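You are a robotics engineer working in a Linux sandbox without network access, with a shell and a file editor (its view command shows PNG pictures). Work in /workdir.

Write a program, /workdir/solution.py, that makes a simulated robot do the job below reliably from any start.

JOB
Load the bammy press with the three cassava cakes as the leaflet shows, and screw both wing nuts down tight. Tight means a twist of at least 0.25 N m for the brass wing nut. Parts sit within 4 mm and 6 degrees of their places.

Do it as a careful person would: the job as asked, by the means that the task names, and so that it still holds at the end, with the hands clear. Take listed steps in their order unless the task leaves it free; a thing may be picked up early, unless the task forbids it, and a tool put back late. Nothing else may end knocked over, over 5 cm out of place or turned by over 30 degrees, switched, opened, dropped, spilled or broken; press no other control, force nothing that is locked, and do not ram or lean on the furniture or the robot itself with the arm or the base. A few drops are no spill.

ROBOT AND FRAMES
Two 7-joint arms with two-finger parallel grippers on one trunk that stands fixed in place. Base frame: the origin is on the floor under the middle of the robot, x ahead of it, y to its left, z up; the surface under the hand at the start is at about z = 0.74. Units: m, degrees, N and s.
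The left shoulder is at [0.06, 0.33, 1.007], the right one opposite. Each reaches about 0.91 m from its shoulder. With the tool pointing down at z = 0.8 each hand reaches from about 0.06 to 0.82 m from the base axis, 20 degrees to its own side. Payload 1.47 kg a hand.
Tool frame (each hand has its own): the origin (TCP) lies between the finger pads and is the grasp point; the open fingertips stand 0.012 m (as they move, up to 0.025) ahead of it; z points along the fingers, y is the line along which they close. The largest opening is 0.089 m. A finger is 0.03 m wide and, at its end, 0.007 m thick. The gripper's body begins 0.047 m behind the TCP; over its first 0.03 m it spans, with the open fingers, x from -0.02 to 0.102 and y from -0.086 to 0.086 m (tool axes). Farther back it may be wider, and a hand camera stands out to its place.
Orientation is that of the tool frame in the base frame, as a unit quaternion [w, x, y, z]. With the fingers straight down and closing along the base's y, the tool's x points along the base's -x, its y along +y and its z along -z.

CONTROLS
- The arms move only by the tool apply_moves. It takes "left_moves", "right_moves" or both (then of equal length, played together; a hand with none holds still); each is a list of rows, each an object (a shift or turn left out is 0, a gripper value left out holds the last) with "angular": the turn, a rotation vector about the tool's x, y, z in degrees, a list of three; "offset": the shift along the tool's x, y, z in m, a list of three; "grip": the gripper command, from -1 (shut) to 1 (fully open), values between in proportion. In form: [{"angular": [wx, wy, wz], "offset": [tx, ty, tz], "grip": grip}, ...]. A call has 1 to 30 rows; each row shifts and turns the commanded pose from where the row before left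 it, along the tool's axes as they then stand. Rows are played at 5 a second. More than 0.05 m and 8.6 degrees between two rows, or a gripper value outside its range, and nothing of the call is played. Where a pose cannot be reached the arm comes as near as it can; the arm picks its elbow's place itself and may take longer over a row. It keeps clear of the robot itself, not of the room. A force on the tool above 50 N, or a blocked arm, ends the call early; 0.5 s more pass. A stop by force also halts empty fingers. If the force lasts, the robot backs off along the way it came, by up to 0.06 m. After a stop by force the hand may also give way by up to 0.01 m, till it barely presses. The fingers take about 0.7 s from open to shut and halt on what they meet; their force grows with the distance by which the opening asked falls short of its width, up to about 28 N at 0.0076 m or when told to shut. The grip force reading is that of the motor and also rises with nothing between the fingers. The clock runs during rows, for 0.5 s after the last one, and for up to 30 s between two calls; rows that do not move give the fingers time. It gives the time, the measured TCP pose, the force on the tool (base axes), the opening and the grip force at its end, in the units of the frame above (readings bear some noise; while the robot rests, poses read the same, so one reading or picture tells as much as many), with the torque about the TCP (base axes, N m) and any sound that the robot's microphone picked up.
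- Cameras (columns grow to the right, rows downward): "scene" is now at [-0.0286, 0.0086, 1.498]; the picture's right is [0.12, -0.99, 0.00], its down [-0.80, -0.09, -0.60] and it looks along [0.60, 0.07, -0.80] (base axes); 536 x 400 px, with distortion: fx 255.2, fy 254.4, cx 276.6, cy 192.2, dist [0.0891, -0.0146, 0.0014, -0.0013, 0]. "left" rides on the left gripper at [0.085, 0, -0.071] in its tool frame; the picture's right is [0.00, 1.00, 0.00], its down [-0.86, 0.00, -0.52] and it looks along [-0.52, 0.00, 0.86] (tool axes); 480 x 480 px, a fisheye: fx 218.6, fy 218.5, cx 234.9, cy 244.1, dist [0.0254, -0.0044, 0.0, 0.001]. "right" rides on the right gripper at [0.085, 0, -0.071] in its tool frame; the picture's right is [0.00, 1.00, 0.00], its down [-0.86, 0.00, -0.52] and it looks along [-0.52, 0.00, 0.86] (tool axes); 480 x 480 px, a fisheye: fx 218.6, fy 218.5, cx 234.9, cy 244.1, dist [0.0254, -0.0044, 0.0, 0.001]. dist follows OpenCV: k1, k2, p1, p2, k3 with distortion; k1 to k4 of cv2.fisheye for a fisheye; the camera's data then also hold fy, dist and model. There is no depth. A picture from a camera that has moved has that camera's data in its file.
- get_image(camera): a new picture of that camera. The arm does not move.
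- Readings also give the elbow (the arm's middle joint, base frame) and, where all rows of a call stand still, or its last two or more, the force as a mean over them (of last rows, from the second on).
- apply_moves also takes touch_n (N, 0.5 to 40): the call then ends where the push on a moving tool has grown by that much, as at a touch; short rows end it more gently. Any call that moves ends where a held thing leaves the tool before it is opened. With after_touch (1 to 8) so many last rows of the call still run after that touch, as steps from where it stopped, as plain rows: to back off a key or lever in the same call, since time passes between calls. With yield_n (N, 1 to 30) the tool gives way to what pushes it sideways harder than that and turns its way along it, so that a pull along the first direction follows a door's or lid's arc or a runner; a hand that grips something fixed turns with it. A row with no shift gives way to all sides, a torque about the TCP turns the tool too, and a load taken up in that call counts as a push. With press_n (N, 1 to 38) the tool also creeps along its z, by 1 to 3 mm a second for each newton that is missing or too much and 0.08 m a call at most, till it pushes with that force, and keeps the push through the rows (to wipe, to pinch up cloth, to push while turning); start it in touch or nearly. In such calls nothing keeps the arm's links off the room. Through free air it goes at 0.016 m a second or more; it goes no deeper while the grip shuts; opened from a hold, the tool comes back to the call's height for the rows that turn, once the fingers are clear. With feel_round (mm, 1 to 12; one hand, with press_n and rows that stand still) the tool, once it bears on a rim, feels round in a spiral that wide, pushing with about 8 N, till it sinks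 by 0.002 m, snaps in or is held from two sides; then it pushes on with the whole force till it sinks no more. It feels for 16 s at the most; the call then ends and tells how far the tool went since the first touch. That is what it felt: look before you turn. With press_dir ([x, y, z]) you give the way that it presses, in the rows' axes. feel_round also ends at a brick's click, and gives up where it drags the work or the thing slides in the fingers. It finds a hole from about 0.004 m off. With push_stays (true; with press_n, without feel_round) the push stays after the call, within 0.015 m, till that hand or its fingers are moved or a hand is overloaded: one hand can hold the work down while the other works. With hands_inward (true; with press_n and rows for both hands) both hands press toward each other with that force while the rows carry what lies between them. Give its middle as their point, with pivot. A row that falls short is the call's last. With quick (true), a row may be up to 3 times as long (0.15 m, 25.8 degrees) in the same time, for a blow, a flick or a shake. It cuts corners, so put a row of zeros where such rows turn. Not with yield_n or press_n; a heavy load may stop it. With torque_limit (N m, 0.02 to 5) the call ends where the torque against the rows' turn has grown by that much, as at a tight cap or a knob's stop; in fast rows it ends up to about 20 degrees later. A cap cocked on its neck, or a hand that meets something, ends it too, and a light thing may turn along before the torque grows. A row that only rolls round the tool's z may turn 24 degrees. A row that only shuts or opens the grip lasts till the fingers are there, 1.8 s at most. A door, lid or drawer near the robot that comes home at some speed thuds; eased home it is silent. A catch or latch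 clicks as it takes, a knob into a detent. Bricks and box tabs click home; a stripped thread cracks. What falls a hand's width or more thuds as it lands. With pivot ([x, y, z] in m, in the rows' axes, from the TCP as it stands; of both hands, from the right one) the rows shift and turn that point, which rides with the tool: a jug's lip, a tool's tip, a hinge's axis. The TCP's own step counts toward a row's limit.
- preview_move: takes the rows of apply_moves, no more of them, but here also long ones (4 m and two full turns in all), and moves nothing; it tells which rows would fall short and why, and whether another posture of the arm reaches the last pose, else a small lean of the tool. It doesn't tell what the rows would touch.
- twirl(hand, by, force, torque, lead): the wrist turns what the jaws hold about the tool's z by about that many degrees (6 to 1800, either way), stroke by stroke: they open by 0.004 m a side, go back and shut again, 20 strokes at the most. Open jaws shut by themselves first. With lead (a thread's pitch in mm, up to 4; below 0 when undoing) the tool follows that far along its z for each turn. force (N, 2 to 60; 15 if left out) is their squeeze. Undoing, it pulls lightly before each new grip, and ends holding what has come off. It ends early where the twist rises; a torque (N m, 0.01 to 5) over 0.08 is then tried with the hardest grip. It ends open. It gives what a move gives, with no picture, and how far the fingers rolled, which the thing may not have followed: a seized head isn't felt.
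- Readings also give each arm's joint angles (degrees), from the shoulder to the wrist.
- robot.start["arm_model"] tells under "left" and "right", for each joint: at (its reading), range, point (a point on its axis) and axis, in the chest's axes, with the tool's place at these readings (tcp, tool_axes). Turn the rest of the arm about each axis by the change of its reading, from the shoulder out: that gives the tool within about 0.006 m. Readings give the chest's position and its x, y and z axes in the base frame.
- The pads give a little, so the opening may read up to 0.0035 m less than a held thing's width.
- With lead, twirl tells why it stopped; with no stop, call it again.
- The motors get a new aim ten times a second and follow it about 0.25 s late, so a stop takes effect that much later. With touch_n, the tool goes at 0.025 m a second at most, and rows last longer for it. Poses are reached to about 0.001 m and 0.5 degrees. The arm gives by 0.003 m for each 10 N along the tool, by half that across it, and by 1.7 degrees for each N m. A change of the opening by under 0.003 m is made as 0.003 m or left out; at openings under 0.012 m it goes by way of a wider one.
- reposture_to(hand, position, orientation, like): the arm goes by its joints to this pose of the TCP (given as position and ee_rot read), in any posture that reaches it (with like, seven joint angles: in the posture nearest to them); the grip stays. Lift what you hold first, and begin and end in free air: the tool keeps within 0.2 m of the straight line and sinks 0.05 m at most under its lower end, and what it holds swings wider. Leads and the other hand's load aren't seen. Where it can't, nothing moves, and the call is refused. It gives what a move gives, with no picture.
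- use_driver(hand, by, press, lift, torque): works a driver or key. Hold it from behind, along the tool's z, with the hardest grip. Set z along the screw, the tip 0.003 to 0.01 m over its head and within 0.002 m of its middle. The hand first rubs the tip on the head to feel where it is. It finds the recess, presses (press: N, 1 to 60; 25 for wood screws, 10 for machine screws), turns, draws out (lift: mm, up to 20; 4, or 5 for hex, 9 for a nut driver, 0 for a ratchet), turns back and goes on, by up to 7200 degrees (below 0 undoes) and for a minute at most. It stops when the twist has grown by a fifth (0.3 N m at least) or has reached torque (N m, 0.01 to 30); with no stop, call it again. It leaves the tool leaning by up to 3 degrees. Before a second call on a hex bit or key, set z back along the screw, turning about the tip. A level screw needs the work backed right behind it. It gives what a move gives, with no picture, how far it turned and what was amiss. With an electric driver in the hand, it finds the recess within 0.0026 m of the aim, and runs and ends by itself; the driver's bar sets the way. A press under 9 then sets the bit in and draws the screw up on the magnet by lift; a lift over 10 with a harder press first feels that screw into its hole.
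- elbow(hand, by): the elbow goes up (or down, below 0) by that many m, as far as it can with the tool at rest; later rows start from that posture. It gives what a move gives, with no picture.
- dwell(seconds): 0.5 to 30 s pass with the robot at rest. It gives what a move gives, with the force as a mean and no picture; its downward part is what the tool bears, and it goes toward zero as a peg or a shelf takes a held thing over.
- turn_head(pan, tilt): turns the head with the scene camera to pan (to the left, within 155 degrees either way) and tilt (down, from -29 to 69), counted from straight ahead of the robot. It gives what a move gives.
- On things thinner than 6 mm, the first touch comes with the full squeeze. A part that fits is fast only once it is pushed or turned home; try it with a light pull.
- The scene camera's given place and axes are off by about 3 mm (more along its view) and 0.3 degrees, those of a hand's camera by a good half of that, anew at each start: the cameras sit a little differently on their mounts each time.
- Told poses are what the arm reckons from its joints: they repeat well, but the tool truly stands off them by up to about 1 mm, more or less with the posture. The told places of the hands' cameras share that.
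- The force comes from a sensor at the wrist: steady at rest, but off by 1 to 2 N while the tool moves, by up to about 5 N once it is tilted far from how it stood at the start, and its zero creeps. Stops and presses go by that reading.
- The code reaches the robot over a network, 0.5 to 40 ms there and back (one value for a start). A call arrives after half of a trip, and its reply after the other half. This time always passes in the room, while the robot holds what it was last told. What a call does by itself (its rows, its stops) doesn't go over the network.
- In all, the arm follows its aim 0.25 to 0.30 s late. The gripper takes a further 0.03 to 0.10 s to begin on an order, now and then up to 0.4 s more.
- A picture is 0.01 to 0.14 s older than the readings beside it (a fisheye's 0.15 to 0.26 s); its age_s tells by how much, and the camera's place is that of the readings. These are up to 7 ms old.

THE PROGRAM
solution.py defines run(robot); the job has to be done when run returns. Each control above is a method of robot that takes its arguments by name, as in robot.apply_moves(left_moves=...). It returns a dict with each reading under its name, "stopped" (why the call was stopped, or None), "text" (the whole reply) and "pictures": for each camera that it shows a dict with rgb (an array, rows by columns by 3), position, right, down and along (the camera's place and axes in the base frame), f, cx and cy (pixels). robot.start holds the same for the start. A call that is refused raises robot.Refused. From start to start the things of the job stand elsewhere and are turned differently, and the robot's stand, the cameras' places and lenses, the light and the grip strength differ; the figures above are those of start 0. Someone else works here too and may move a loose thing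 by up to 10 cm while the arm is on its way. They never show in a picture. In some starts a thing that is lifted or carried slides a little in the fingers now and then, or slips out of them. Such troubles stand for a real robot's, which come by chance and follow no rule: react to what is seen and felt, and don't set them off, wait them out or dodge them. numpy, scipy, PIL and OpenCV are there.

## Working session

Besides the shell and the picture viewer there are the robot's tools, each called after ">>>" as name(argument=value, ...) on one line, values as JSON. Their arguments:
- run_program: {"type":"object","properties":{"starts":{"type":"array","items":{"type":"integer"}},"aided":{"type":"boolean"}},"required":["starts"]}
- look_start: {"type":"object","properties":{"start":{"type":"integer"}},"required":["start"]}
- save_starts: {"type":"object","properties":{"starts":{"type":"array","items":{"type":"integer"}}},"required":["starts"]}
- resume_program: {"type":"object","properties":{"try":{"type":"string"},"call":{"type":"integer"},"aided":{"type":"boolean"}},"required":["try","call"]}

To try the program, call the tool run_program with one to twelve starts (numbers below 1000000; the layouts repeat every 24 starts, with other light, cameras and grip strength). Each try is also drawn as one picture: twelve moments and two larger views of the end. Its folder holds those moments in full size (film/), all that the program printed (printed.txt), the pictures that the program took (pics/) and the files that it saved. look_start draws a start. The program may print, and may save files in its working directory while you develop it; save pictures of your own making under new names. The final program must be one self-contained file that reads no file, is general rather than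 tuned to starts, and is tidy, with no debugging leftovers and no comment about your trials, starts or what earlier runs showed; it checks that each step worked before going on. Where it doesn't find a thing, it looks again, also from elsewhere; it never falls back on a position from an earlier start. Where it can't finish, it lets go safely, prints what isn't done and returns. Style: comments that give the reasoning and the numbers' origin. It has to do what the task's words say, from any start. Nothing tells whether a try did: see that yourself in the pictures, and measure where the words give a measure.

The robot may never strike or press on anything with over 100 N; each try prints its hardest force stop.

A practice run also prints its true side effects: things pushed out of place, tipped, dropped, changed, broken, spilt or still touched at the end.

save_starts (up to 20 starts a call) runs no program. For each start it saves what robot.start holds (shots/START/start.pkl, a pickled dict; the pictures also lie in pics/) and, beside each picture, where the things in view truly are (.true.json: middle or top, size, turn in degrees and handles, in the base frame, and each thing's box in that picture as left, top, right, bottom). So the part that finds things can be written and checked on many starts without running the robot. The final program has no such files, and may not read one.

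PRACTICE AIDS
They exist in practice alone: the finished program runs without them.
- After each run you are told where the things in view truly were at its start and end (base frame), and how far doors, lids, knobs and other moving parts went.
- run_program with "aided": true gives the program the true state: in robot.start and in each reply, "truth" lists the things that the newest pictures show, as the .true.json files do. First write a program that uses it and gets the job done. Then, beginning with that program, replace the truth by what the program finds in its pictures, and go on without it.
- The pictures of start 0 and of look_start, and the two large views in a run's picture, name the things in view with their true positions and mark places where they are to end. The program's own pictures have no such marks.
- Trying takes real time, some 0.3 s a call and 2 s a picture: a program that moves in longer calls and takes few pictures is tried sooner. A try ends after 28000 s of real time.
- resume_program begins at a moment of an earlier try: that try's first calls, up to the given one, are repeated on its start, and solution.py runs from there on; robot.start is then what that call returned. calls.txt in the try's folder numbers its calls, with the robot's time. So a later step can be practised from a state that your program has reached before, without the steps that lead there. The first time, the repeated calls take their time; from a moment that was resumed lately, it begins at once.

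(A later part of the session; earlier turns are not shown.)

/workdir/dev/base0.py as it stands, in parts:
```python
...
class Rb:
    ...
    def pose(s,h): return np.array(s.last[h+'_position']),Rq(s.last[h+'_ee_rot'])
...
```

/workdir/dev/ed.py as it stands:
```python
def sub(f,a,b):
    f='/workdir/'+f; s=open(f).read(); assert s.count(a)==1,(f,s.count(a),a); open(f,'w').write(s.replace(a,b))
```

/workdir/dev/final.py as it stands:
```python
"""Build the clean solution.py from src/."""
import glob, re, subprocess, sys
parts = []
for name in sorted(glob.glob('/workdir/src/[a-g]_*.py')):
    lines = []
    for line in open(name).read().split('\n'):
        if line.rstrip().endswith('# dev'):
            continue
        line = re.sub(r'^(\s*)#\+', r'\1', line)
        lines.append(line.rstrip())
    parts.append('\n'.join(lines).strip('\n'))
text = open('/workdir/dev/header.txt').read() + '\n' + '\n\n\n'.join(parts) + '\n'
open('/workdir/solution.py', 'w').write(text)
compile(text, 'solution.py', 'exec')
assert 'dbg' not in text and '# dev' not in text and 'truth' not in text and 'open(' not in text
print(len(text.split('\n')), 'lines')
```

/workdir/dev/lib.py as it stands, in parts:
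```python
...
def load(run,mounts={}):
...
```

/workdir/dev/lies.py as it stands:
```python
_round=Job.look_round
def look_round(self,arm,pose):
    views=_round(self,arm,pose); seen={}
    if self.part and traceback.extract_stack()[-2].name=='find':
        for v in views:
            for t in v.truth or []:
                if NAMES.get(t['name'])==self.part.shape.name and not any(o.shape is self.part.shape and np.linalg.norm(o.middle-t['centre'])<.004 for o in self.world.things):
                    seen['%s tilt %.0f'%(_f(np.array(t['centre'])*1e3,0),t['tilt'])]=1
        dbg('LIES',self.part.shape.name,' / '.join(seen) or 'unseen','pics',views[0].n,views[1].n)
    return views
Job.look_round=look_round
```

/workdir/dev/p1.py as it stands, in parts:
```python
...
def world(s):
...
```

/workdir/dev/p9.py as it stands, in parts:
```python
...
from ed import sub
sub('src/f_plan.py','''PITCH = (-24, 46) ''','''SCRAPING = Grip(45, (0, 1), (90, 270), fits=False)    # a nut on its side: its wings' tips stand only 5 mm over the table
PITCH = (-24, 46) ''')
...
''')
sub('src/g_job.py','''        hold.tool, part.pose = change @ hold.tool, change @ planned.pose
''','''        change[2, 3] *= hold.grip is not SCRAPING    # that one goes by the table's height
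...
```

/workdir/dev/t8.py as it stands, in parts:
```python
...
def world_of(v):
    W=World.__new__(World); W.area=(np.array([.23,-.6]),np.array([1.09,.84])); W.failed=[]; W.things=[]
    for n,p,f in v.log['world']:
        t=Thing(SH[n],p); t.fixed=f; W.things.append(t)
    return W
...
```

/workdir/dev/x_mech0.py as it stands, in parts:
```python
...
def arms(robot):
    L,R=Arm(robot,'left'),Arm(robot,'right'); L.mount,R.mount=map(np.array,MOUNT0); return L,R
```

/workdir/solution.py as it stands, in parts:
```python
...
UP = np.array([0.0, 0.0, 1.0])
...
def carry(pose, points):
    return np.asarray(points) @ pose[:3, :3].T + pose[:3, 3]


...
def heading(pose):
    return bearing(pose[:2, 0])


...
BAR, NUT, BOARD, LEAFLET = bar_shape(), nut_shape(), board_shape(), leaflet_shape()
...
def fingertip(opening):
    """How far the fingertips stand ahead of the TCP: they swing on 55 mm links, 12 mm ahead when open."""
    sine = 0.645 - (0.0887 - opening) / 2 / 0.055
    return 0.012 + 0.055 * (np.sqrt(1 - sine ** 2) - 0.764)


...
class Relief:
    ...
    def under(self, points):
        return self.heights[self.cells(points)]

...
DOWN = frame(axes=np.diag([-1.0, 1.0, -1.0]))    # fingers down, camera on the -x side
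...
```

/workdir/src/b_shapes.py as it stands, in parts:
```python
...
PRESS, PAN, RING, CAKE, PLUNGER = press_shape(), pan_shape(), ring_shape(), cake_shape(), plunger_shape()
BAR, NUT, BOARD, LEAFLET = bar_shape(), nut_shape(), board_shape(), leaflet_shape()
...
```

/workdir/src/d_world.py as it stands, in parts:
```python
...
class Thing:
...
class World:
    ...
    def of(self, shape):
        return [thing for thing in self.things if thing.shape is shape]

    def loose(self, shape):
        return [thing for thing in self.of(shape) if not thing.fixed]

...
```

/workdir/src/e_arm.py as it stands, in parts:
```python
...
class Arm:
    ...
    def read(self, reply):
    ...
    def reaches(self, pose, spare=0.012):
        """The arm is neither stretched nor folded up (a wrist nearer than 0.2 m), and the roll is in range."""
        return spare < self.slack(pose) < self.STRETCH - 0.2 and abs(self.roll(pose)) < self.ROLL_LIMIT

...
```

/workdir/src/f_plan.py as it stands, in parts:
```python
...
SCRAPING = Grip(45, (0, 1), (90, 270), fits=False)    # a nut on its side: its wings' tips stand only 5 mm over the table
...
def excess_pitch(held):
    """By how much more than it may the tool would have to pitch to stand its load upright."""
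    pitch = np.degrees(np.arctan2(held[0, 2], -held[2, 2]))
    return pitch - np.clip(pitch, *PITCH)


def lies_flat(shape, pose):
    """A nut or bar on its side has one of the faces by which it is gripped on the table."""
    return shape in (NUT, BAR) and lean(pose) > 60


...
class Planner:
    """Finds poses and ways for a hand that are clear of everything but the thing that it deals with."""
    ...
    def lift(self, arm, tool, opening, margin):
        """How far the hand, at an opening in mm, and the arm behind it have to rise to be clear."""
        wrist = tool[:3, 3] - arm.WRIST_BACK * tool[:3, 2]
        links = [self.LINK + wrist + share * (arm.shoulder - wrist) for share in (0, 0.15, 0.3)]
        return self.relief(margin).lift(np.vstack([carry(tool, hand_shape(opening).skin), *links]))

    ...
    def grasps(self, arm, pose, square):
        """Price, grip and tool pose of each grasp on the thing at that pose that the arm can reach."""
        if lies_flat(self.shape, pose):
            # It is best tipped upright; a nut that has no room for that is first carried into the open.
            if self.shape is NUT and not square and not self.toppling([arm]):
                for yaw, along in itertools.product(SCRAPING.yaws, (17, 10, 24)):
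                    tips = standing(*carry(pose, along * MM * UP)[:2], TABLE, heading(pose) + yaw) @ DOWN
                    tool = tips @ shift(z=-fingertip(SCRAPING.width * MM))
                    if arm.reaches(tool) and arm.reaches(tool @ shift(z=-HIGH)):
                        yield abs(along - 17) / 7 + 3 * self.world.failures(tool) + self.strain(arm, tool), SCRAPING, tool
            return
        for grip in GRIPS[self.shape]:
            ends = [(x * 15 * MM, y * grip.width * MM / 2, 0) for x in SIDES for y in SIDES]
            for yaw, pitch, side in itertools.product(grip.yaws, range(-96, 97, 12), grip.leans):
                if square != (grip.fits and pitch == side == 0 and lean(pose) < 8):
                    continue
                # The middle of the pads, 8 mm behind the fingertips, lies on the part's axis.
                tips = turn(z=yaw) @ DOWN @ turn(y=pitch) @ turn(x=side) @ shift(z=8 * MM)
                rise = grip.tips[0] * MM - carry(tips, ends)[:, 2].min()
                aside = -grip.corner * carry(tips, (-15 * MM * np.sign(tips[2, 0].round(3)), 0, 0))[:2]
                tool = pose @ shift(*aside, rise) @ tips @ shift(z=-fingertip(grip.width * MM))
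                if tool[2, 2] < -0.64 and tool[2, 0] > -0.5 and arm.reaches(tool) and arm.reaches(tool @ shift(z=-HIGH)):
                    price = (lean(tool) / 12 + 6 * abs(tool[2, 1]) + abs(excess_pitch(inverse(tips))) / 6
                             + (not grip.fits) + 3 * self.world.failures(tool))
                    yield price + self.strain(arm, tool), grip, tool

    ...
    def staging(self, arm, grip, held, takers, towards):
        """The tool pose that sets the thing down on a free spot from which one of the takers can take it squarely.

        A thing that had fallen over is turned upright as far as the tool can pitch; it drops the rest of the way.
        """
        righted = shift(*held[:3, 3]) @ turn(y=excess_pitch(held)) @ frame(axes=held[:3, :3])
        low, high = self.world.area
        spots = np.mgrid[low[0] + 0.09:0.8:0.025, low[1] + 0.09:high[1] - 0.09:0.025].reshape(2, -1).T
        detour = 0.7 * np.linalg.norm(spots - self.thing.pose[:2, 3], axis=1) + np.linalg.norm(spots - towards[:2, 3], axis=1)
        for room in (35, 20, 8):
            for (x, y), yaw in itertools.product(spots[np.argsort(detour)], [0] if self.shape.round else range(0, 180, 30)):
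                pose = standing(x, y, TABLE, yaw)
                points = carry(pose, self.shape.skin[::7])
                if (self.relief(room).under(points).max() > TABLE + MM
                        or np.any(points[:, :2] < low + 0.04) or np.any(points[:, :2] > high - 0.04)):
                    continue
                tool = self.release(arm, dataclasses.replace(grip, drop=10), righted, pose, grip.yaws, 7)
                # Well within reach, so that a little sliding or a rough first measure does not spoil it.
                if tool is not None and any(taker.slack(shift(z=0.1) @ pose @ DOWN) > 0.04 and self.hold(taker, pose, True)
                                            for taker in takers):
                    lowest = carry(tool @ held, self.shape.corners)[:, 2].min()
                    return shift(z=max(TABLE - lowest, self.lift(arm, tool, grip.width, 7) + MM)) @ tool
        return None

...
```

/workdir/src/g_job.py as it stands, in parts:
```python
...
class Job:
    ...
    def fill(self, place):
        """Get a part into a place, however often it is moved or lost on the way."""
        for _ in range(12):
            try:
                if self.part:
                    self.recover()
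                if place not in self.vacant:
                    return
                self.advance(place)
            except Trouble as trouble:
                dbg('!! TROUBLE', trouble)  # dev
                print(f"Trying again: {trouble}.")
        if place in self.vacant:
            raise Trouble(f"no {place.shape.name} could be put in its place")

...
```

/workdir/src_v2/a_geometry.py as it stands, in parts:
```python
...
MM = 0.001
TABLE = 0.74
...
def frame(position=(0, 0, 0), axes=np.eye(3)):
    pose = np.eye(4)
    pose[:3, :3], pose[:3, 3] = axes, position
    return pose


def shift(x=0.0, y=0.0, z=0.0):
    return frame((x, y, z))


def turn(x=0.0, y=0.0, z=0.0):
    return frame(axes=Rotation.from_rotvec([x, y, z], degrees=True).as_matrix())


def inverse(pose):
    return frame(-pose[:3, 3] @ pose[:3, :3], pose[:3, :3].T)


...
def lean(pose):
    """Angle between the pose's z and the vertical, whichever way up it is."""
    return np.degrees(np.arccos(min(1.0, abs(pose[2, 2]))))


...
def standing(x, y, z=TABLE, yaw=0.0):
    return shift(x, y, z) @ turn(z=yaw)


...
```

```bash
cd /workdir; ls runs/037_start211; cut -c1-230 runs/037_start211/log.txt 2>/dev/null | tail -70; cat dev/hook.py | head -90; cat dev/t8.py
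```

```text
calls.txt
debug.txt
film
film.png
log.pkl
pics
printed.txt
solution.py

# ---- dev hook
import pickle, time, traceback
LOG=[]; T0=time.time(); DBG=open('debug.txt','w'); CALLS=[0]
np.set_printoptions(precision=2,suppress=True,linewidth=200)
NAMES={'drip pan':'pan','pierced ring':'ring','cassava cake':'cake','wooden plunger':'plunger','press bar':'bar','brass wing nut':'nut','cassava board':'board','leaflet':'leaflet'}
def dbg(*a): print(*a,file=DBG,flush=True)
def _f(v,n=1): return ' '.join('%.*f'%(n,x) for x in v)
def _true(view,thing,middle):
    c=[t for t in view.truth or [] if NAMES.get(t['name'])==thing.shape.name]
    return min(c,key=lambda t:np.linalg.norm(t['centre']-middle)) if c else None
def dbg_thing(tag,thing,view):
    t=_true(view,thing,thing.middle)
    dbg('  ',tag,thing.shape.name,_f(thing.middle*1e3),'yaw %.1f lean %.0f'%(heading(thing.pose),lean(thing.pose)),'' if not t else '| err '+_f((thing.middle-t['centre'])*1e3)+' yaw %.0f tilt %.0f'%(t['yaw'],t['tilt']))
def dbg_held(thing,load,seen,fit,view,arm):
    h=UP*thing.shape.height/2; t=_true(view,thing,carry(arm.pose@load.held,h))
    LOG[-1]['held']=(thing.shape.name,load.held.copy())
    dbg('   held %.2f seen-thought'%fit.score,_f((carry(seen,h)-carry(load.held,h))*1e3),'|',_f(turn_between(inverse(load.held),inverse(seen))),'' if not t else '| true-thought '+_f((carry(inverse(arm.pose),t['centre'])-carry(load.held,h))*1e3)+' tilt %.0f'%t['tilt'],'w %.1f sq %.1f'%(arm.opening*1e3,arm.squeeze))
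def dbg_arm(tag,a,g=None):
    txt=a.reply['text']; k=max(txt.find('sound'),txt.find('heard'))
    dbg('  ',tag,'#%d t %.0f'%(CALLS[0],a.reply['t']),'w %.1f sq %.1f'%(a.opening*1e3,a.squeeze),'F',_f(a.force),'T',_f(a.torque,2),'' if g is None else 'err '+_f((a.pose[:3,3]-g[:3,3])*1e3)+' | '+_f(turn_between(g,a.pose)),(a.reply['stopped'] or '')[:50],txt[k-10:k+80] if k>=0 else '')
def dbg_world(w): dbg('world',w.area,', '.join('%s %s'%(t.shape.name,_f(t.middle*1e3,0))+(' lean %.0f'%lean(t.pose))*int(lean(t.pose)>1) for t in w.things))
def look(self):
    self.read(self.robot.dwell(seconds=0.5))
    r=self.robot.get_image(camera=self.side); picture=r["pictures"][self.side]
    LOG.append(dict(tag=traceback.extract_stack()[-2].name,hand=self.side,pic=dict(picture),last={k:v for k,v in self.reply.items() if k not in('pictures','text','truth')},truth=r.get('truth'),mount=self.mount.copy(),bias=self.bias.copy(),world=[(t.shape.name,t.pose.copy(),t.fixed) for t in JOB[0].world.things] if JOB[0].world else []))
    LOG[-1]['pic']['png']=cv2.imencode('.png',LOG[-1]['pic'].pop('rgb'))[1]
    v=View(picture,self.pose,self.opening,self.mount,self.bias); v.n=len(LOG)-1; v.truth=r.get('truth')
    dbg(f'      pic {v.n} {LOG[-1]["tag"]} {self.side} #{CALLS[0]} t={self.reply["t"]:.0f}')
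    return v
Arm.look=look
JOB=[None]; _init=Job.__init__
def init(self,robot): JOB[0]=self; _init(self,robot)
Job.__init__=init
class Proxy:
    def __init__(self,r): self._r=r; self.start=r.start; self.Refused=r.Refused
    def __getattr__(self,n):
        f=getattr(self._r,n)
        def call(**k):
            CALLS[0]+=1
            try: r=f(**k)
            except self.Refused as e: dbg('   REFUSED',n,str(e)[:200]); raise
            if r.get('stopped') and 'touch_n' not in k and 'torque_limit' not in k: dbg('   STOPPED',n,'#%d'%CALLS[0],r['stopped'][:200])
            return r
        return call
_run=run
def run(robot):
    try: _run(Proxy(robot))
    except Exception: dbg(traceback.format_exc()); raise
    finally:
        pickle.dump(LOG,open('log.pkl','wb')); print('real time',round(time.time()-T0),'pictures',len(LOG))
exec(open('/workdir/dev/lib.py').read())
def world_of(v):
    W=World.__new__(World); W.area=(np.array([.23,-.6]),np.array([1.09,.84])); W.failed=[]; W.things=[]
    for n,p,f in v.log['world']:
        t=Thing(SH[n],p); t.fixed=f; W.things.append(t)
    return W
def true_of(v,name): return [t for t in v.log['truth'] if NAMES.get(t['name'])==name]
```

```bash
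cd /workdir; cut -c1-230 runs/037_start211/debug.txt | tail -90 | head -62; cat dev/lib.py
```

```text
      pic 0 survey right #5 t=839
      pic 1 survey right #8 t=843
      pic 2 survey right #11 t=847
      pic 3 survey right #14 t=851
      pic 4 survey left #18 t=855
      pic 5 survey left #21 t=859
      pic 6 survey left #24 t=863
      pic 7 survey left #27 t=867
      pic 8 calibrate left #31 t=873
      pic 9 calibrate left #34 t=877
      pic 10 calibrate left #37 t=881
      pic 11 calibrate left #40 t=885
calibrated left 0.63 [587.88  68.35] 89.96 [0.72 3.44 2.73] [ 0.06 -0.01  0.06]
      pic 12 calibrate right #46 t=895
      pic 13 calibrate right #49 t=899
      pic 14 calibrate right #52 t=904
      pic 15 calibrate right #55 t=908
calibrated right 0.43 [586.52  71.01] 90.53 [2.9  1.95 0.12] [ 0.02 -0.08 -0.37]
      odd nut level 0.38 odd 0.67 56 deg
world (array([ 0.23, -0.64]), array([1.09, 0.79])) press 588 68 808, board 422 -168 746, leaflet 867 77 873, nut 689 70 748 lean 56
      pic 16 survey right #60 t=928
world (array([ 0.23, -0.64]), array([1.09, 0.79])) press 588 68 808, board 422 -168 746, leaflet 867 77 873, nut 689 70 748 lean 56, pan 588 70 779, ring 589 146 793, ring 587 71 793, ring 587 -5 793, cake 589 146 785, cake 587 71
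      pic 17 examine left #65 t=937
      odd nut level 0.30 odd 0.63 64 deg
   measured 0.63 nut 688.2 69.4 749.5 yaw 93.1 lean 64 | err -0.8 -2.6 2.5 yaw -87 tilt 118
   on top #70 t 946 w 0.0 sq 16.3 F 0.2 -0.1 -0.3 T 0.02 0.03 -0.01 err 0.7 -0.6 -3.8 | 0.0 0.3 0.0  
   dragged #71 t 948 w 0.0 sq 16.0 F 0.3 -1.2 2.7 T -0.03 0.06 0.01 err -25.3 -27.7 -7.4 | 0.1 0.3 0.0  
   dragged #72 t 950 w 0.0 sq 16.0 F 0.7 -0.2 -0.1 T 0.04 0.11 0.00 err -16.7 -17.6 -12.2 | 0.0 0.3 0.0  
!! TROUBLE no nut can be taken
      pic 18 look_round left #78 t=957
      pic 19 look_round left #83 t=964
LIES nut 688 86 748 tilt 102 pics 18 19
      odd nut level 0.16 odd 0.35 22 deg
      odd nut level 0.07 odd 0.31 18 deg
      odd nut level 0.21 odd 0.65 77 deg
      found nut [0.69 0.08 0.75] lean 77
== nut [0.68 0.08 0.75] left  lean 0 cost 2.7 964.4
      pic 20 look_round left #88 t=985
      pic 21 look_round left #93 t=993
      pic 22 examine left #98 t=998
      odd nut level 0.24 odd 0.59 71 deg
   measured 0.59 nut 686.4 84.9 747.6 yaw 93.2 lean 71 | err -1.6 -1.1 -0.4 yaw -87 tilt 102
      pic 23 examine left #102 t=1010
      odd nut level 0.22 odd 0.54 89 deg
   measured 0.54 nut 686.1 83.2 750.9 yaw 97.7 lean 89 | err -1.9 -2.8 2.9 yaw -87 tilt 102
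!! TROUBLE the nut lies otherwise than was thought
== nut [0.67 0.08 0.75] left  lean 0 cost 1.1 1009.7
      pic 24 look_round left #107 t=1026
      pic 25 look_round left #112 t=1034
      pic 26 examine left #117 t=1040
      odd nut level 0.24 odd 0.55 77 deg
   measured 0.55 nut 686.7 85.5 749.8 yaw 90.0 lean 77 | err -1.3 -0.5 1.8 yaw -87 tilt 102
      pic 27 examine left #121 t=1051
      odd nut level 0.23 odd 0.52 70 deg
   measured 0.52 nut 686.3 83.6 748.0 yaw 98.1 lean 70 | err -1.7 -2.4 0.0 yaw -87 tilt 102
   down #123 t 1065 w 55.2 sq 0.1 F 0.3 -0.7 -0.3 T 0.13 0.04 -0.01 err -0.1 -0.7 -0.9 | 0.0 0.1 0.1  
   shut #124 t 1066 w 45.6 sq 20.4 F -0.9 0.2 3.2 T 0.10 0.05 0.01 err 0.1 -0.4 0.6 | -0.1 -0.1 0.1  
      pic 28 take left #127 t=1069
   held 0.43 seen-thought -0.0 0.6 -2.7 | 0.0 -0.0 -0.0 | true-thought 0.3 0.1 2.1 tilt 102 w 45.6 sq 20.6
!! TROUBLE there is no free spot for the nut
      pic 29 recover left #129 t=1076
   held 0.41 seen-thought -0.0 0.7 -2.8 | 0.0 -0.0 -0.0 | true-thought 0.2 0.2 2.3 tilt 102 w 45.6 sq 20.7
import glob,pickle,json,sys,time
for f in sorted(glob.glob("/workdir/src/[a-g]_*.py")): exec(compile(open(f).read(),f,'exec'))
np.set_printoptions(linewidth=200,precision=4,suppress=True)
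def tq(p,q): return frame(p,Rotation.from_quat([q[1],q[2],q[3],q[0]]).as_matrix())
def load(run,mounts={}):
    L=pickle.load(open(f'/workdir/runs/{run}/log.pkl','rb')); V=[]
    for l in L:
        h=l['hand']
        if 'png' in l['pic']: l['pic']['rgb']=cv2.imdecode(l['pic'].pop('png'),1)
        if 'last' in l: T=tq(l['last'][h+'_position'],l['last'][h+'_ee_rot']); w=l['last'][h+'_gripper_width']
        else: T=tq(l['pos'],l['q']); w=l['w']
        B=l.get('bias',np.eye(4)); v=View(l['pic'],B@T,w,mounts.get(h,l.get('mount',np.zeros(6))),B); v.log=l; V.append(v)
    return V
def overlay(v,items,size=380,r=None,centre=None,others=()):
    pts=[]
    for shape,pose in items:
        for tr in traces(v,shape,pose,others): pts.append(v.project(carry(pose,tr[0])))
    pts=np.vstack(pts) if pts else np.array([[240.,240]])
    c=(pts.min(0)+pts.max(0))/2 if centre is None else np.array(centre,float)
    r=r or max(20,(pts.max(0)-pts.min(0)).max()/2+8); sc=size/(2*r)
    M=np.array([[sc,0,size/2-c[0]*sc],[0,sc,size/2-c[1]*sc]])
    im=cv2.warpAffine(v.image,M,(size,size),flags=cv2.INTER_CUBIC)
    im=(255*(np.clip(im,0,255)/255.)**.8).astype(np.uint8)[...,::-1].copy()
    for p in pts@M[:,:2].T+M[:,2]: cv2.circle(im,tuple((p*16).round().astype(int)),16,(255,0,255),-1,cv2.LINE_AA,4)
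    return im
def sheet(ims,fn='/workdir/v/a.png',n=4,labels=None):
    ims=list(ims)
    if labels:
        for im,l in zip(ims,labels): cv2.putText(im,str(l),(4,16),0,.5,(0,255,255),1,cv2.LINE_AA)
    while len(ims)%n: ims.append(ims[0]*0)
    cv2.imwrite(fn,np.vstack([np.hstack(ims[i:i+n]) for i in range(0,len(ims),n)]))
FLAT=[.01,.01,1e-6,1e-4,1e-4,5]
def resid(views,shape,pose,reach=3,others=()):
    out=[];w=[]
    for v in views:
        for tr in traces(v,shape,pose,others):
            px,n,c=seek(v,pose,tr,reach); out.append(((px-v.project(carry(pose,tr[0])))*n).sum(1)); w.append(c)
    return np.concatenate(out),np.concatenate(w)
def dimfit(make,p0,cases,step=.5,rounds=4,spread=FLAT,fixed={}):
    p=dict(p0); cases=[list(c) for c in cases]
    def cost(p,refit=False):
        sh=make(**p,**fixed); tot=0;n=0
        for c in cases:
            f=Fit(c[0],sh,c[1],c[2] if len(c)>2 else spread,(3,2) if refit else (2,))
            if refit: c[1]=f.pose
            r,w=resid(c[0],sh,f.pose); w=w**2/(w**2+64); tot+=(1-w/(1+(r/.6)**2)).sum(); n+=len(w)
        return tot/n
    best=cost(p,True); print('start',best)
    for it in range(rounds):
        for k in p:
            for sg in(1,-1):
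                imp=False
                for _ in range(8):
                    q=dict(p); q[k]+=sg*step; c=cost(q)
                    if c<best: best=c;p=q;imp=True
                    else: break
                if imp: break
        best=cost(p,True); step*=.6
    print(make.__name__,round(best,3),{k:round(v,2) for k,v in p.items()})
    return p,cases
NAMES={'drip pan':'pan','pierced ring':'ring','cassava cake':'cake','wooden plunger':'plunger','press bar':'bar','brass wing nut':'nut','cassava board':'board','leaflet':'leaflet'}
def truths(V):
    T={}
    for v in V:
        for t in v.log['truth'] or []:
            if t['name'] in NAMES: T[(t['name'],tuple(np.round(t['centre'],2)))]=t
    out=[]
    for t in T.values():
        if not any(o[0]==NAMES[t['name']] and np.linalg.norm(o[1][:2,3]-t['centre'][:2])<.01 for o in out):
            out.append((NAMES[t['name']],standing(*t['centre'][:2],t['centre'][2]-t['size'][2]/2,t['yaw']),t['tilt']))
    return out
def dbg(*a): print(*a)
SH={s.name:s for s in COUNT}
def compare(W,T):
    out=[]
    for t in W.things:
        c=[(np.linalg.norm(t.middle[:2]-q[:2,3]),q,tilt) for k,q,tilt in T if k==t.shape.name]
        if not c: out.append('%s(%.3f,%.3f)'%(t.shape.name,*t.pose[:2,3])); continue
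        d,q,tilt=min(c,key=lambda e:e[0]); dz=t.middle[2]-q[2,3]-t.shape.height/2
        out.append('%s %.1f'%(t.shape.name[:3],d*1e3)+(' z%+.0f'%(dz*1e3) if abs(dz)>.0015 else '')+(' tilt %.0f/%d'%(lean(t.pose),tilt) if tilt or lean(t.pose)>1 else ''))
    return ', '.join(out)+' MISSING '*any(len(W.of(s))<n for s,n in COUNT.items())+' '.join(s.name for s,n in COUNT.items() if len(W.of(s))<n)
```

```bash
cd /workdir; cat > dev/t24.py <<'E'
exec(open('/workdir/dev/t8.py').read())
def dbg(*a): pass
class R:
    start=pickle.load(open(sorted(glob.glob('/workdir/shots/*/start.pkl'))[0],'rb'))
V=load('037_start211'); v=V[28]
job=Job(R); job.world=world_of(v); job.press=job.world.of(PRESS)[0]
job.vacant=[Thing(NUT,job.press.pose@shift(-148*MM,0,132*MM))]
nut=job.world.loose(NUT)[0]; arm=job.arms[1]; arm.pose=v.tool; held=v.log['held'][1]
print(held, excess_pitch(held), np.degrees(np.arctan2(held[0, 2], -held[2, 2])))
print('tool',v.tool)
righted = shift(*held[:3, 3]) @ turn(y=excess_pitch(held)) @ frame(axes=held[:3, :3])
P=Planner(job.world,nut)
for yaw in range(0,360,45):
    tool=standing(.5,.3,TABLE,yaw)@inverse(righted)
    print(yaw,'lean %.0f'%lean(tool),tool[:3,2],arm.reaches(tool,8*MM),'%.1f'%(1e3*P.lift(arm,tool,45,7)),'%.1f'%(1e3*P.lift(arm,tool,55,7)))
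E
python dev/t24.py
```

```text
[[ 0.      0.2313  0.9729 -0.0098]
 [-0.9971  0.0742 -0.0176  0.0002]
 [-0.0762 -0.9701  0.2306  0.0114]
 [ 0.      0.      0.      1.    ]] 57.33438658851581 103.33438658851581
tool [[ 1.     -0.002  -0.002   0.6851]
 [-0.002  -1.     -0.002   0.0831]
 [-0.002   0.002  -1.      0.7872]
 [ 0.      0.      0.      1.    ]]
0 lean 46 [-0.0411 -0.7183 -0.6946] True 12.5 11.5
45 lean 46 [ 0.4788 -0.537  -0.6946] True 12.5 11.5
90 lean 46 [ 0.7183 -0.0411 -0.6946] True 12.5 11.5
135 lean 46 [ 0.537   0.4788 -0.6946] True 12.5 11.5
180 lean 46 [ 0.0411  0.7183 -0.6946] True 14.2 82.9
225 lean 46 [-0.4788  0.537  -0.6946] True 109.5 109.5
270 lean 46 [-0.7183  0.0411 -0.6946] False 120.6 120.6
315 lean 46 [-0.537  -0.4788 -0.6946] True 12.5 11.5
```

```bash
cd /workdir; cat dev/ed.py; python - <<'E'
exec(open('dev/ed.py').read())
f='src/f_plan.py'
sub(f,'''    return shape in (NUT, BAR) and lean(pose) > 60
''','''    return shape in (NUT, BAR) and pose[2, 2] < 0.5
''')
sub(f,'''                    tips = standing(*carry(pose, along * MM * UP)[:2], TABLE, heading(pose) + yaw) @ DOWN
                    tool = tips @ shift(z=-fingertip(SCRAPING.width * MM))
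''','''                    spot = carry(pose, along * MM * UP)
                    tips = standing(*spot[:2], self.relief(0).under(spot), heading(pose) + yaw) @ DOWN
                    tool = tips @ shift(z=-fingertip(SCRAPING.width * MM))
''')
sub(f,'''        low, high = self.world.area
        spots = np.mgrid''','''        on_edge = shift(z=-carry(inverse(righted) @ held, self.shape.corners)[:, 2].min())
        low, high = self.world.area
        spots = np.mgrid''')
sub(f,'''drop=10), righted, pose, grip.yaws, 7)''','''drop=10), righted, on_edge @ pose, grip.yaws, 7)''')
sub('src/g_job.py','''        for _ in range(12):
            try:''','''        for _ in range(16):
            try:''')
E
cat >> dev/t24.py <<'E'
t0=time.time(); tool=P.staging(arm,SCRAPING,held,job.arms,job.vacant[0].pose); print(tool, time.time()-t0, carry(tool@held,NUT.corners)[:,2].min())
E
python dev/t24.py | tail -5; sh mk.sh; cat dev/resume.py dev/lies.py >> solution.py
```

```text
def sub(f,a,b):
    f='/workdir/'+f; s=open(f).read(); assert s.count(a)==1,(f,s.count(a),a); open(f,'w').write(s.replace(a,b))
315 lean 46 [-0.537  -0.4788 -0.6946] True 12.5 11.5
[[-0.0642 -0.9971 -0.0411  0.695 ]
 [-0.6918  0.0742 -0.7183 -0.1086]
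 [ 0.7192 -0.0176 -0.6946  0.7685]
 [ 0.      0.      0.      1.    ]] 0.22251319885253906 0.744259432669664
1810 solution.py
```

>>> resume_program(try="034_start211", call=571, aided=true)

```text
start 211: the program ran to its end; ended at 1141 s after 190 calls; force stops 0; side effects: none; picture: runs/038_start211/film.png
truly, at the start (base frame, m): drip pan middle [0.408, 0.337, 0.749], turned 57.0 degrees; pierced ring middle [0.623, 0.408, 0.759], turned 151.0 degrees; cassava cake middle [0.414, -0.129, 0.763], turned -147.0 degrees; wooden plunger middle [0.619, -0.204, 0.763], turned -179.0 degrees; pierced ring middle [0.756, 0.414, 0.759], turned 63.0 degrees; cassava cake middle [0.742, -0.356, 0.751], turned 89.0 degrees; wooden plunger middle [0.745, -0.248, 0.763], turned 126.0 degrees; pierced ring middle [0.671, 0.319, 0.759], turned 88.0 degrees; cassava cake middle [0.386, 0.001, 0.751], turned -131.0 degrees; wooden plunger middle [0.902, -0.213, 0.763], turned -106.0 degrees; press bar middle [0.718, 0.07, 0.751], turned -90.0 degrees; brass wing nut middle [0.67, 0.052, 0.752], turned -74.0 degrees; brass wing nut middle [0.697, -0.169, 0.752], turned 104.0 degrees; cassava board middle [0.422, -0.168, 0.746], turned -96.0 degrees
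truly, at the end (base frame, m): drip pan middle [0.588, 0.07, 0.779], turned 89.0 degrees; pierced ring middle [0.589, 0.146, 0.793], turned -14.0 degrees; wooden plunger middle [0.587, 0.071, 0.819], turned -58.0 degrees; pierced ring middle [0.587, -0.005, 0.793], turned -136.0 degrees; wooden plunger middle [0.587, -0.004, 0.819], turned 144.0 degrees; pierced ring middle [0.587, 0.071, 0.793], turned 71.0 degrees; wooden plunger middle [0.59, 0.145, 0.819], turned 133.0 degrees; press bar middle [0.588, 0.069, 0.853], turned -90.0 degrees; brass wing nut middle [0.588, -0.078, 0.876], turned -85.0 degrees; brass wing nut middle [0.588, 0.218, 0.876], turned -148.0 degrees; cassava board middle [0.422, -0.168, 0.746], turned -96.0 degrees
Trying again: the nut is not where it was.
The press is loaded and both wing nuts are tight.
real time 381 pictures 27
```

```bash
cd /workdir; cut -c1-200 runs/038_start211/debug.txt | sed -n '19,75p'
```

```text
      odd nut level 0.37 odd 0.71 66 deg
world (array([ 0.23, -0.64]), array([1.09, 0.79])) press 588 68 808, board 422 -169 746, leaflet 868 77 873, nut 689 71 747 lean 66
      pic 16 survey right #60 t=930
world (array([ 0.23, -0.64]), array([1.09, 0.79])) press 588 68 808, board 422 -169 746, leaflet 868 77 873, nut 689 71 747 lean 66, pan 588 70 779, ring 589 146 793, ring 587 71 793, ring 587 -5 793,
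== nut [0.68 0.07 0.75] left  lean 0 cost 2.6 889.6
      pic 17 look_round left #65 t=937
      pic 18 look_round left #70 t=945
      pic 19 examine left #75 t=952
      odd nut level 0.24 odd 0.62 65 deg
   measured 0.62 nut 688.6 70.5 747.5 yaw 92.6 lean 65 | err -0.4 -1.5 0.5 yaw -87 tilt 118
      pic 20 examine left #79 t=957
      odd nut level 0.21 odd 0.56 61 deg
   measured 0.56 nut 688.5 70.5 748.1 yaw 92.3 lean 61 | err -0.5 -1.5 1.1 yaw -87 tilt 118
   down #81 t 972 w 55.2 sq 0.0 F 0.6 -0.1 0.0 T 0.02 0.09 0.00 err 0.5 -0.0 0.3 | -0.1 -0.0 0.1  
   shut #82 t 973 w 46.1 sq 20.5 F 0.6 0.2 0.1 T -0.02 0.09 0.00 err 0.5 -0.0 0.5 | -0.1 -0.0 0.1  
      pic 21 take left #85 t=975
   held 0.41 seen-thought 0.0 0.9 -1.6 | 0.0 -0.0 -0.0 | true-thought 0.6 -0.5 0.6 tilt 114 w 46.1 sq 20.5
   set down #87 t 983 w 46.1 sq 21.6 F 1.3 0.1 0.1 T 0.05 0.12 -0.13 err 3.3 -1.3 2.9 | 0.2 0.1 0.4  
== nut [ 0.7  -0.12  0.74] right square lean 0 cost 0.0 932.7
      pic 22 examine right #95 t=995
      gone nut [ 0.7  -0.12  0.75] 0.19 4
      found nut [ 0.7  -0.1   0.75] lean 0
!! TROUBLE the nut is not where it was
== nut [ 0.7  -0.1   0.74] right square lean 0 cost 0.0 996.6
      pic 23 examine right #101 t=1002
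   measured 0.89 nut 697.7 -105.2 751.7 yaw -0.6 lean 0 | err -0.3 -2.2 -0.3 yaw 180 tilt 0
      pic 24 examine right #105 t=1006
   measured 0.80 nut 697.4 -105.2 751.7 yaw -0.0 lean 0 | err -0.6 -2.2 -0.3 yaw 180 tilt 0
   down #107 t 1010 w 36.0 sq 0.1 F 0.0 1.2 0.1 T -0.17 0.02 -0.01 err -0.8 0.1 -0.3 | -0.1 -0.3 0.4  
   shut #108 t 1011 w 19.2 sq 20.9 F 0.0 1.3 0.0 T -0.19 0.02 -0.01 err -0.5 -0.2 -1.3 | -0.2 -0.2 0.3  
      pic 25 take right #111 t=1013
   held 0.86 seen-thought -0.0 0.4 -0.9 | -0.0 -0.0 0.0 | true-thought -0.5 -2.3 -0.7 tilt 0 w 19.2 sq 21.0
      pic 26 insert right #114 t=1020
   held 0.74 seen-thought -0.0 0.5 1.8 | -0.0 -0.0 0.0 | true-thought 3.5 0.5 0.8 tilt 1 w 19.2 sq 21.9
   align 1.00 71 [-0.47  0.17]
   over #115 t 1022 w 19.2 sq 21.3 F 0.1 0.9 -0.4 T -0.15 0.03 -0.01 err 0.2 0.1 -0.2 | 0.0 -0.2 0.1  
   lowered #116 t 1023 w 19.2 sq 21.1 F 1.1 -0.5 -0.2 T -0.19 0.05 -0.01 err 0.4 -0.3 2.5 | -0.0 -0.3 0.1 stopped in row 6 (right hand): the force on the to 
   pressed #117 t 1025 w 18.9 sq 20.6 F -0.7 -1.2 2.6 T -0.24 0.08 0.03 err 0.2 -0.6 -0.5 | 0.2 -0.1 60.0  
   pulled #118 t 1027 w 18.9 sq 21.0 F 0.6 0.2 0.0 T -0.23 0.03 -0.05 err 0.2 -0.5 -0.4 | 0.2 -0.1 59.9 stopped in row 5 (right hand): the force on the to 
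   stroke 0 #119 t 1029 w 18.9 sq 20.7 F 0.4 1.4 3.0 T -0.21 0.11 0.03 err -0.4 0.3 -1.3 | 0.2 0.0 -0.1  
   stroke 1 #124 t 1037 w 18.4 sq 21.0 F 0.5 -1.2 2.2 T -0.21 0.03 0.01 err 0.3 -1.2 -0.9 | 0.0 0.3 0.0  
   stroke 2 #129 t 1046 w 18.4 sq 20.3 F 0.1 0.8 2.5 T -0.23 0.05 0.01 err -0.0 -0.7 -1.5 | -0.2 -0.0 0.1  
   stroke 3 #134 t 1054 w 18.4 sq 20.2 F -0.2 0.0 2.3 T -0.16 0.07 0.00 err 0.3 -0.8 -1.9 | -0.1 -0.2 0.2  
   stroke 4 #139 t 1062 w 18.4 sq 20.9 F 0.9 -1.9 -0.1 T -0.21 -0.01 0.03 err 0.1 -1.3 -2.5 | 0.2 0.1 0.1  
   stroke 5 #144 t 1070 w 18.4 sq 21.1 F -0.1 1.4 2.0 T -0.19 0.07 -0.01 err -0.2 -0.4 -3.6 | 0.1 -0.1 0.1  
   stroke 6 #149 t 1078 w 18.4 sq 20.7 F 0.2 0.4 2.8 T -0.23 0.00 0.03 err 0.3 -1.5 -4.1 | 0.1 -0.1 0.2  
   stroke 7 #154 t 1086 w 18.4 sq 21.0 F -0.4 -0.3 2.4 T -0.19 0.01 0.03 err 0.2 -1.0 -4.5 | 0.2 -0.1 0.1  
   stroke 8 #159 t 1095 w 18.4 sq 20.5 F 0.0 -1.0 -0.3 T -0.32 0.00 0.01 err 0.1 -0.6 -5.3 | -0.3 0.3 -0.1  
   stroke 9 #164 t 1103 w 18.4 sq 21.3 F -0.1 -0.8 1.9 T -0.20 0.08 -0.02 err 0.3 -0.9 -6.1 | -0.2 -0.4 0.3  
   stroke 10 #169 t 1113 w 18.4 sq 20.9 F -0.7 0.9 2.3 T -0.19 0.02 0.03 err -0.1 -0.6 -6.3 | -0.1 0.1 0.0  
   stroke 11 #174 t 1121 w 17.9 sq 20.7 F 0.4 -1.4 -0.3 T -0.23 0.03 0.02 err 0.4 -1.2 -6.4 | -0.0 0.2 0.1  
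   stroke 12 #179 t 1127 w 18.9 sq 20.3 F -0.1 1.9 1.2 T -0.20 0.00 -0.14 err 0.2 -0.6 -6.8 | 0.1 0.2 0.2 stopped in row 3 (right hand): the torque grew by  
   tighten #180 t 1128 w 18.9 sq 21.1 F -0.8 1.5 2.3 T -0.22 0.02 -0.04   
   tighten #181 t 1130 w 18.4 sq 20.3 F -0.9 1.2 2.4 T -0.15 0.03 -0.07   
   tighten #182 t 1131 w 17.9 sq 20.7 F -0.5 1.2 2.3 T -0.19 0.06 0.00   
   tighten #183 t 1132 w 17.9 sq 21.1 F -0.3 1.0 2.3 T -0.18 0.03 0.09   
   tighten #184 t 1133 w 17.9 sq 20.6 F -0.9 -0.1 3.7 T -0.12 0.08 0.20   
```

```bash
cd /workdir; python dev/final.py; cp solution.py dev/clean_v3.py; awk 'length>130' solution.py | wc -l; awk '{ if (length>m) m=length } END {print m}' solution.py; python -m pyflakes solution.py 2>&1 | head; grep -n -i "dbg\|truth\|start[0-9]\|trial" solution.py
```

```text
1744 lines
3
135
python3.13: No module named pyflakes
```

```bash
cd /workdir; awk 'length>126 {print FILENAME": "FNR": "length": "$0}' src/*.py | grep -v '# dev'
```

```text
src/b_shapes.py: 70: 127:     solids = [lathe([(23, 0), (25.5, 2.8), (25.5, 16.5), (24, 18)]), lathe([(11.7, 18), (11.7, 44.6), (10.7, 45.6)], sides=24)]
src/b_shapes.py: 85: 127:     top = [Marks(circles([(0, 0, 12.4)], 3.8, 20), (-0.7, -0.5, 0.2)), Marks(circles([(0, 0, 12.4)], 8, 32), (0.5, 0.5, -0.6))]
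src/b_shapes.py: 98: 131:     leaves = [polyline([(x * side, y * side, z) for x, y, z in ((-210, 0, 265), (-210, -96, 0), (210, -96, 0), (210, 0, 265))], 10)
src/c_view.py: 52: 130:                 "brass": (warm > 0.65) & (green > 0.12 * warm), "green": (warm < 0.6) & (green > 0.15)}[colour].astype(np.float32)
src/d_world.py: 169: 127:         return sum(apart(tool, failed) < 20 * MM and np.linalg.norm(turn_between(tool, failed)) < 25 for failed in self.failed)
src/f_plan.py: 207: 127:                 tool = shift(*(edge + 2.5 * MM * unit(way))) @ turn(z=bearing(way) + 90 * side) @ DOWN @ shift(z=-fingertip(0))
src/f_plan.py: 209: 135:                         and all(arm.reaches(at) and self.lift(arm, at, 0, 2) < MM for at in (tool, shift(*way[:2], -10 * MM) @ tool))):
src/f_plan.py: 214: 128:         """An arm, a pose of its shut fingers on top of the thing, and a way that draws it to where it can be taken; or None."""
src/f_plan.py: 235: 132:                     if arm.reaches(shift(*way) @ tool) and all(self.lift(arm, shift(*stage) @ tool, 0, 2) < MM for stage in stages):
src/f_plan.py: 278: 128:         holds = [(not hold.square or place is None or planner.seating(hold.arm, place) is None, hold) for hold in holds if hold]
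src/g_job.py: 12: 127: ROUND_ABOUT = [0 * UP] + [spot for radius, count in ((1.6, 6), (3.2, 10)) for spot, _ in circles([0 * UP], radius * MM, count)]
src/g_job.py: 184: 127:         if not hold or np.linalg.norm(part.middle - planned.middle) > 6 * MM or abs(lean(part.pose) - lean(planned.pose)) > 10:
src/g_job.py: 443: 128:         """Look for a part from two sides where it was last: on the table, in the press, then in any attitude; then all over."""
```

```bash
cd /workdir; awk 'length>120 && length<=126 {print FILENAME": "FNR": "length": "$0}' src/*.py | grep -v '# dev'
```

```text
src/b_shapes.py: 123: 125:     knuckle_y, knuckle_z = (np.interp(opening, [0, 27, 62, 89], track) for track in ([50, 64, 78, 86], [-35, -41, -51, -64]))
src/b_shapes.py: 124: 123:     link = (half, tip - 36), (half + 13, tip - 37), (knuckle_y, knuckle_z), (knuckle_y, knuckle_z - 6), (half / 2 + 8, -50)
src/c_view.py: 161: 123:     def __init__(self, views, shape, guess, spread, reaches=(6, 4, 2.5, 2), others=(), axes=np.eye(3), mount=None, slop=1):
src/d_world.py: 192: 124:         best = max((Fit(views, shape, guess, SLIDING, WIDE_SEARCH, others) for guess in guesses), key=lambda fit: fit.score)
src/f_plan.py: 20: 121:         """Whether the readings are those of fingers on such a part. Empty and at rest, the squeeze reads under 0.3 N."""
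src/f_plan.py: 44: 121: SCRAPING = Grip(45, (0, 1), (90, 270), fits=False)    # a nut on its side: its wings' tips stand only 5 mm over the table
src/f_plan.py: 113: 122:                         yield abs(along - 17) / 7 + 3 * self.world.failures(tool) + self.strain(arm, tool), SCRAPING, tool
src/f_plan.py: 125: 121:                 if tool[2, 2] < -0.64 and tool[2, 0] > -0.5 and arm.reaches(tool) and arm.reaches(tool @ shift(z=-HIGH)):
src/f_plan.py: 131: 123:         """The best grasp that is clear of the other things, or None; if square, one that can fit the part to the press."""
src/f_plan.py: 155: 126:                 drop = max(0, *(self.lift(arm, tool, width, margin) + MM for width in (grip.width, min(grip.width + 10, 88))))
src/f_plan.py: 166: 121:             yaws = [arm.outward(place[:3, 3]) + 90 - heading(place @ inverse(held))]    # a stroke begins at a roll of 90
src/f_plan.py: 181: 126:         detour = 0.7 * np.linalg.norm(spots - self.thing.pose[:2, 3], axis=1) + np.linalg.norm(spots - towards[:2, 3], axis=1)
src/f_plan.py: 183: 124:             for (x, y), yaw in itertools.product(spots[np.argsort(detour)], [0] if self.shape.round else range(0, 180, 30)):
src/f_plan.py: 191: 123:                 if tool is not None and any(taker.slack(shift(z=0.1) @ pose @ DOWN) > 0.04 and self.hold(taker, pose, True)
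src/f_plan.py: 228: 125:             ways = [way for way in ways if abs(unit(way) @ self.thing.pose[:3, 0]) > 0.95]    # across its wings it tips over
src/g_job.py: 21: 125:         self.vacant = []                       # the places still to be filled, in order, each as the part that belongs there
src/g_job.py: 31: 122:         """Draw the hand in and up to where it can swing freely. Near a straight wrist it is best not turned meanwhile."""
src/g_job.py: 236: 124:         fits = [(Fit([view], self.part.shape.held, shift(z=-sag) @ believed, spread, WIDE_SEARCH, axes=axes, slop=2), doubt)
src/g_job.py: 348: 122:         propped = free.score > fit.score + 0.15 and (lean(free.pose) > 4.5 or free.pose[2, 3] > place.pose[2, 3] + 2 * MM)
src/g_job.py: 385: 121:             # Half a turn back, the pads stand to the wings as they did; it is more if they have slipped up against them.
src/g_job.py: 469: 121:         for arm, roll in itertools.product(sorted(self.arms, key=lambda arm: arm is not self.arm), range(-135, 136, 45)):
```

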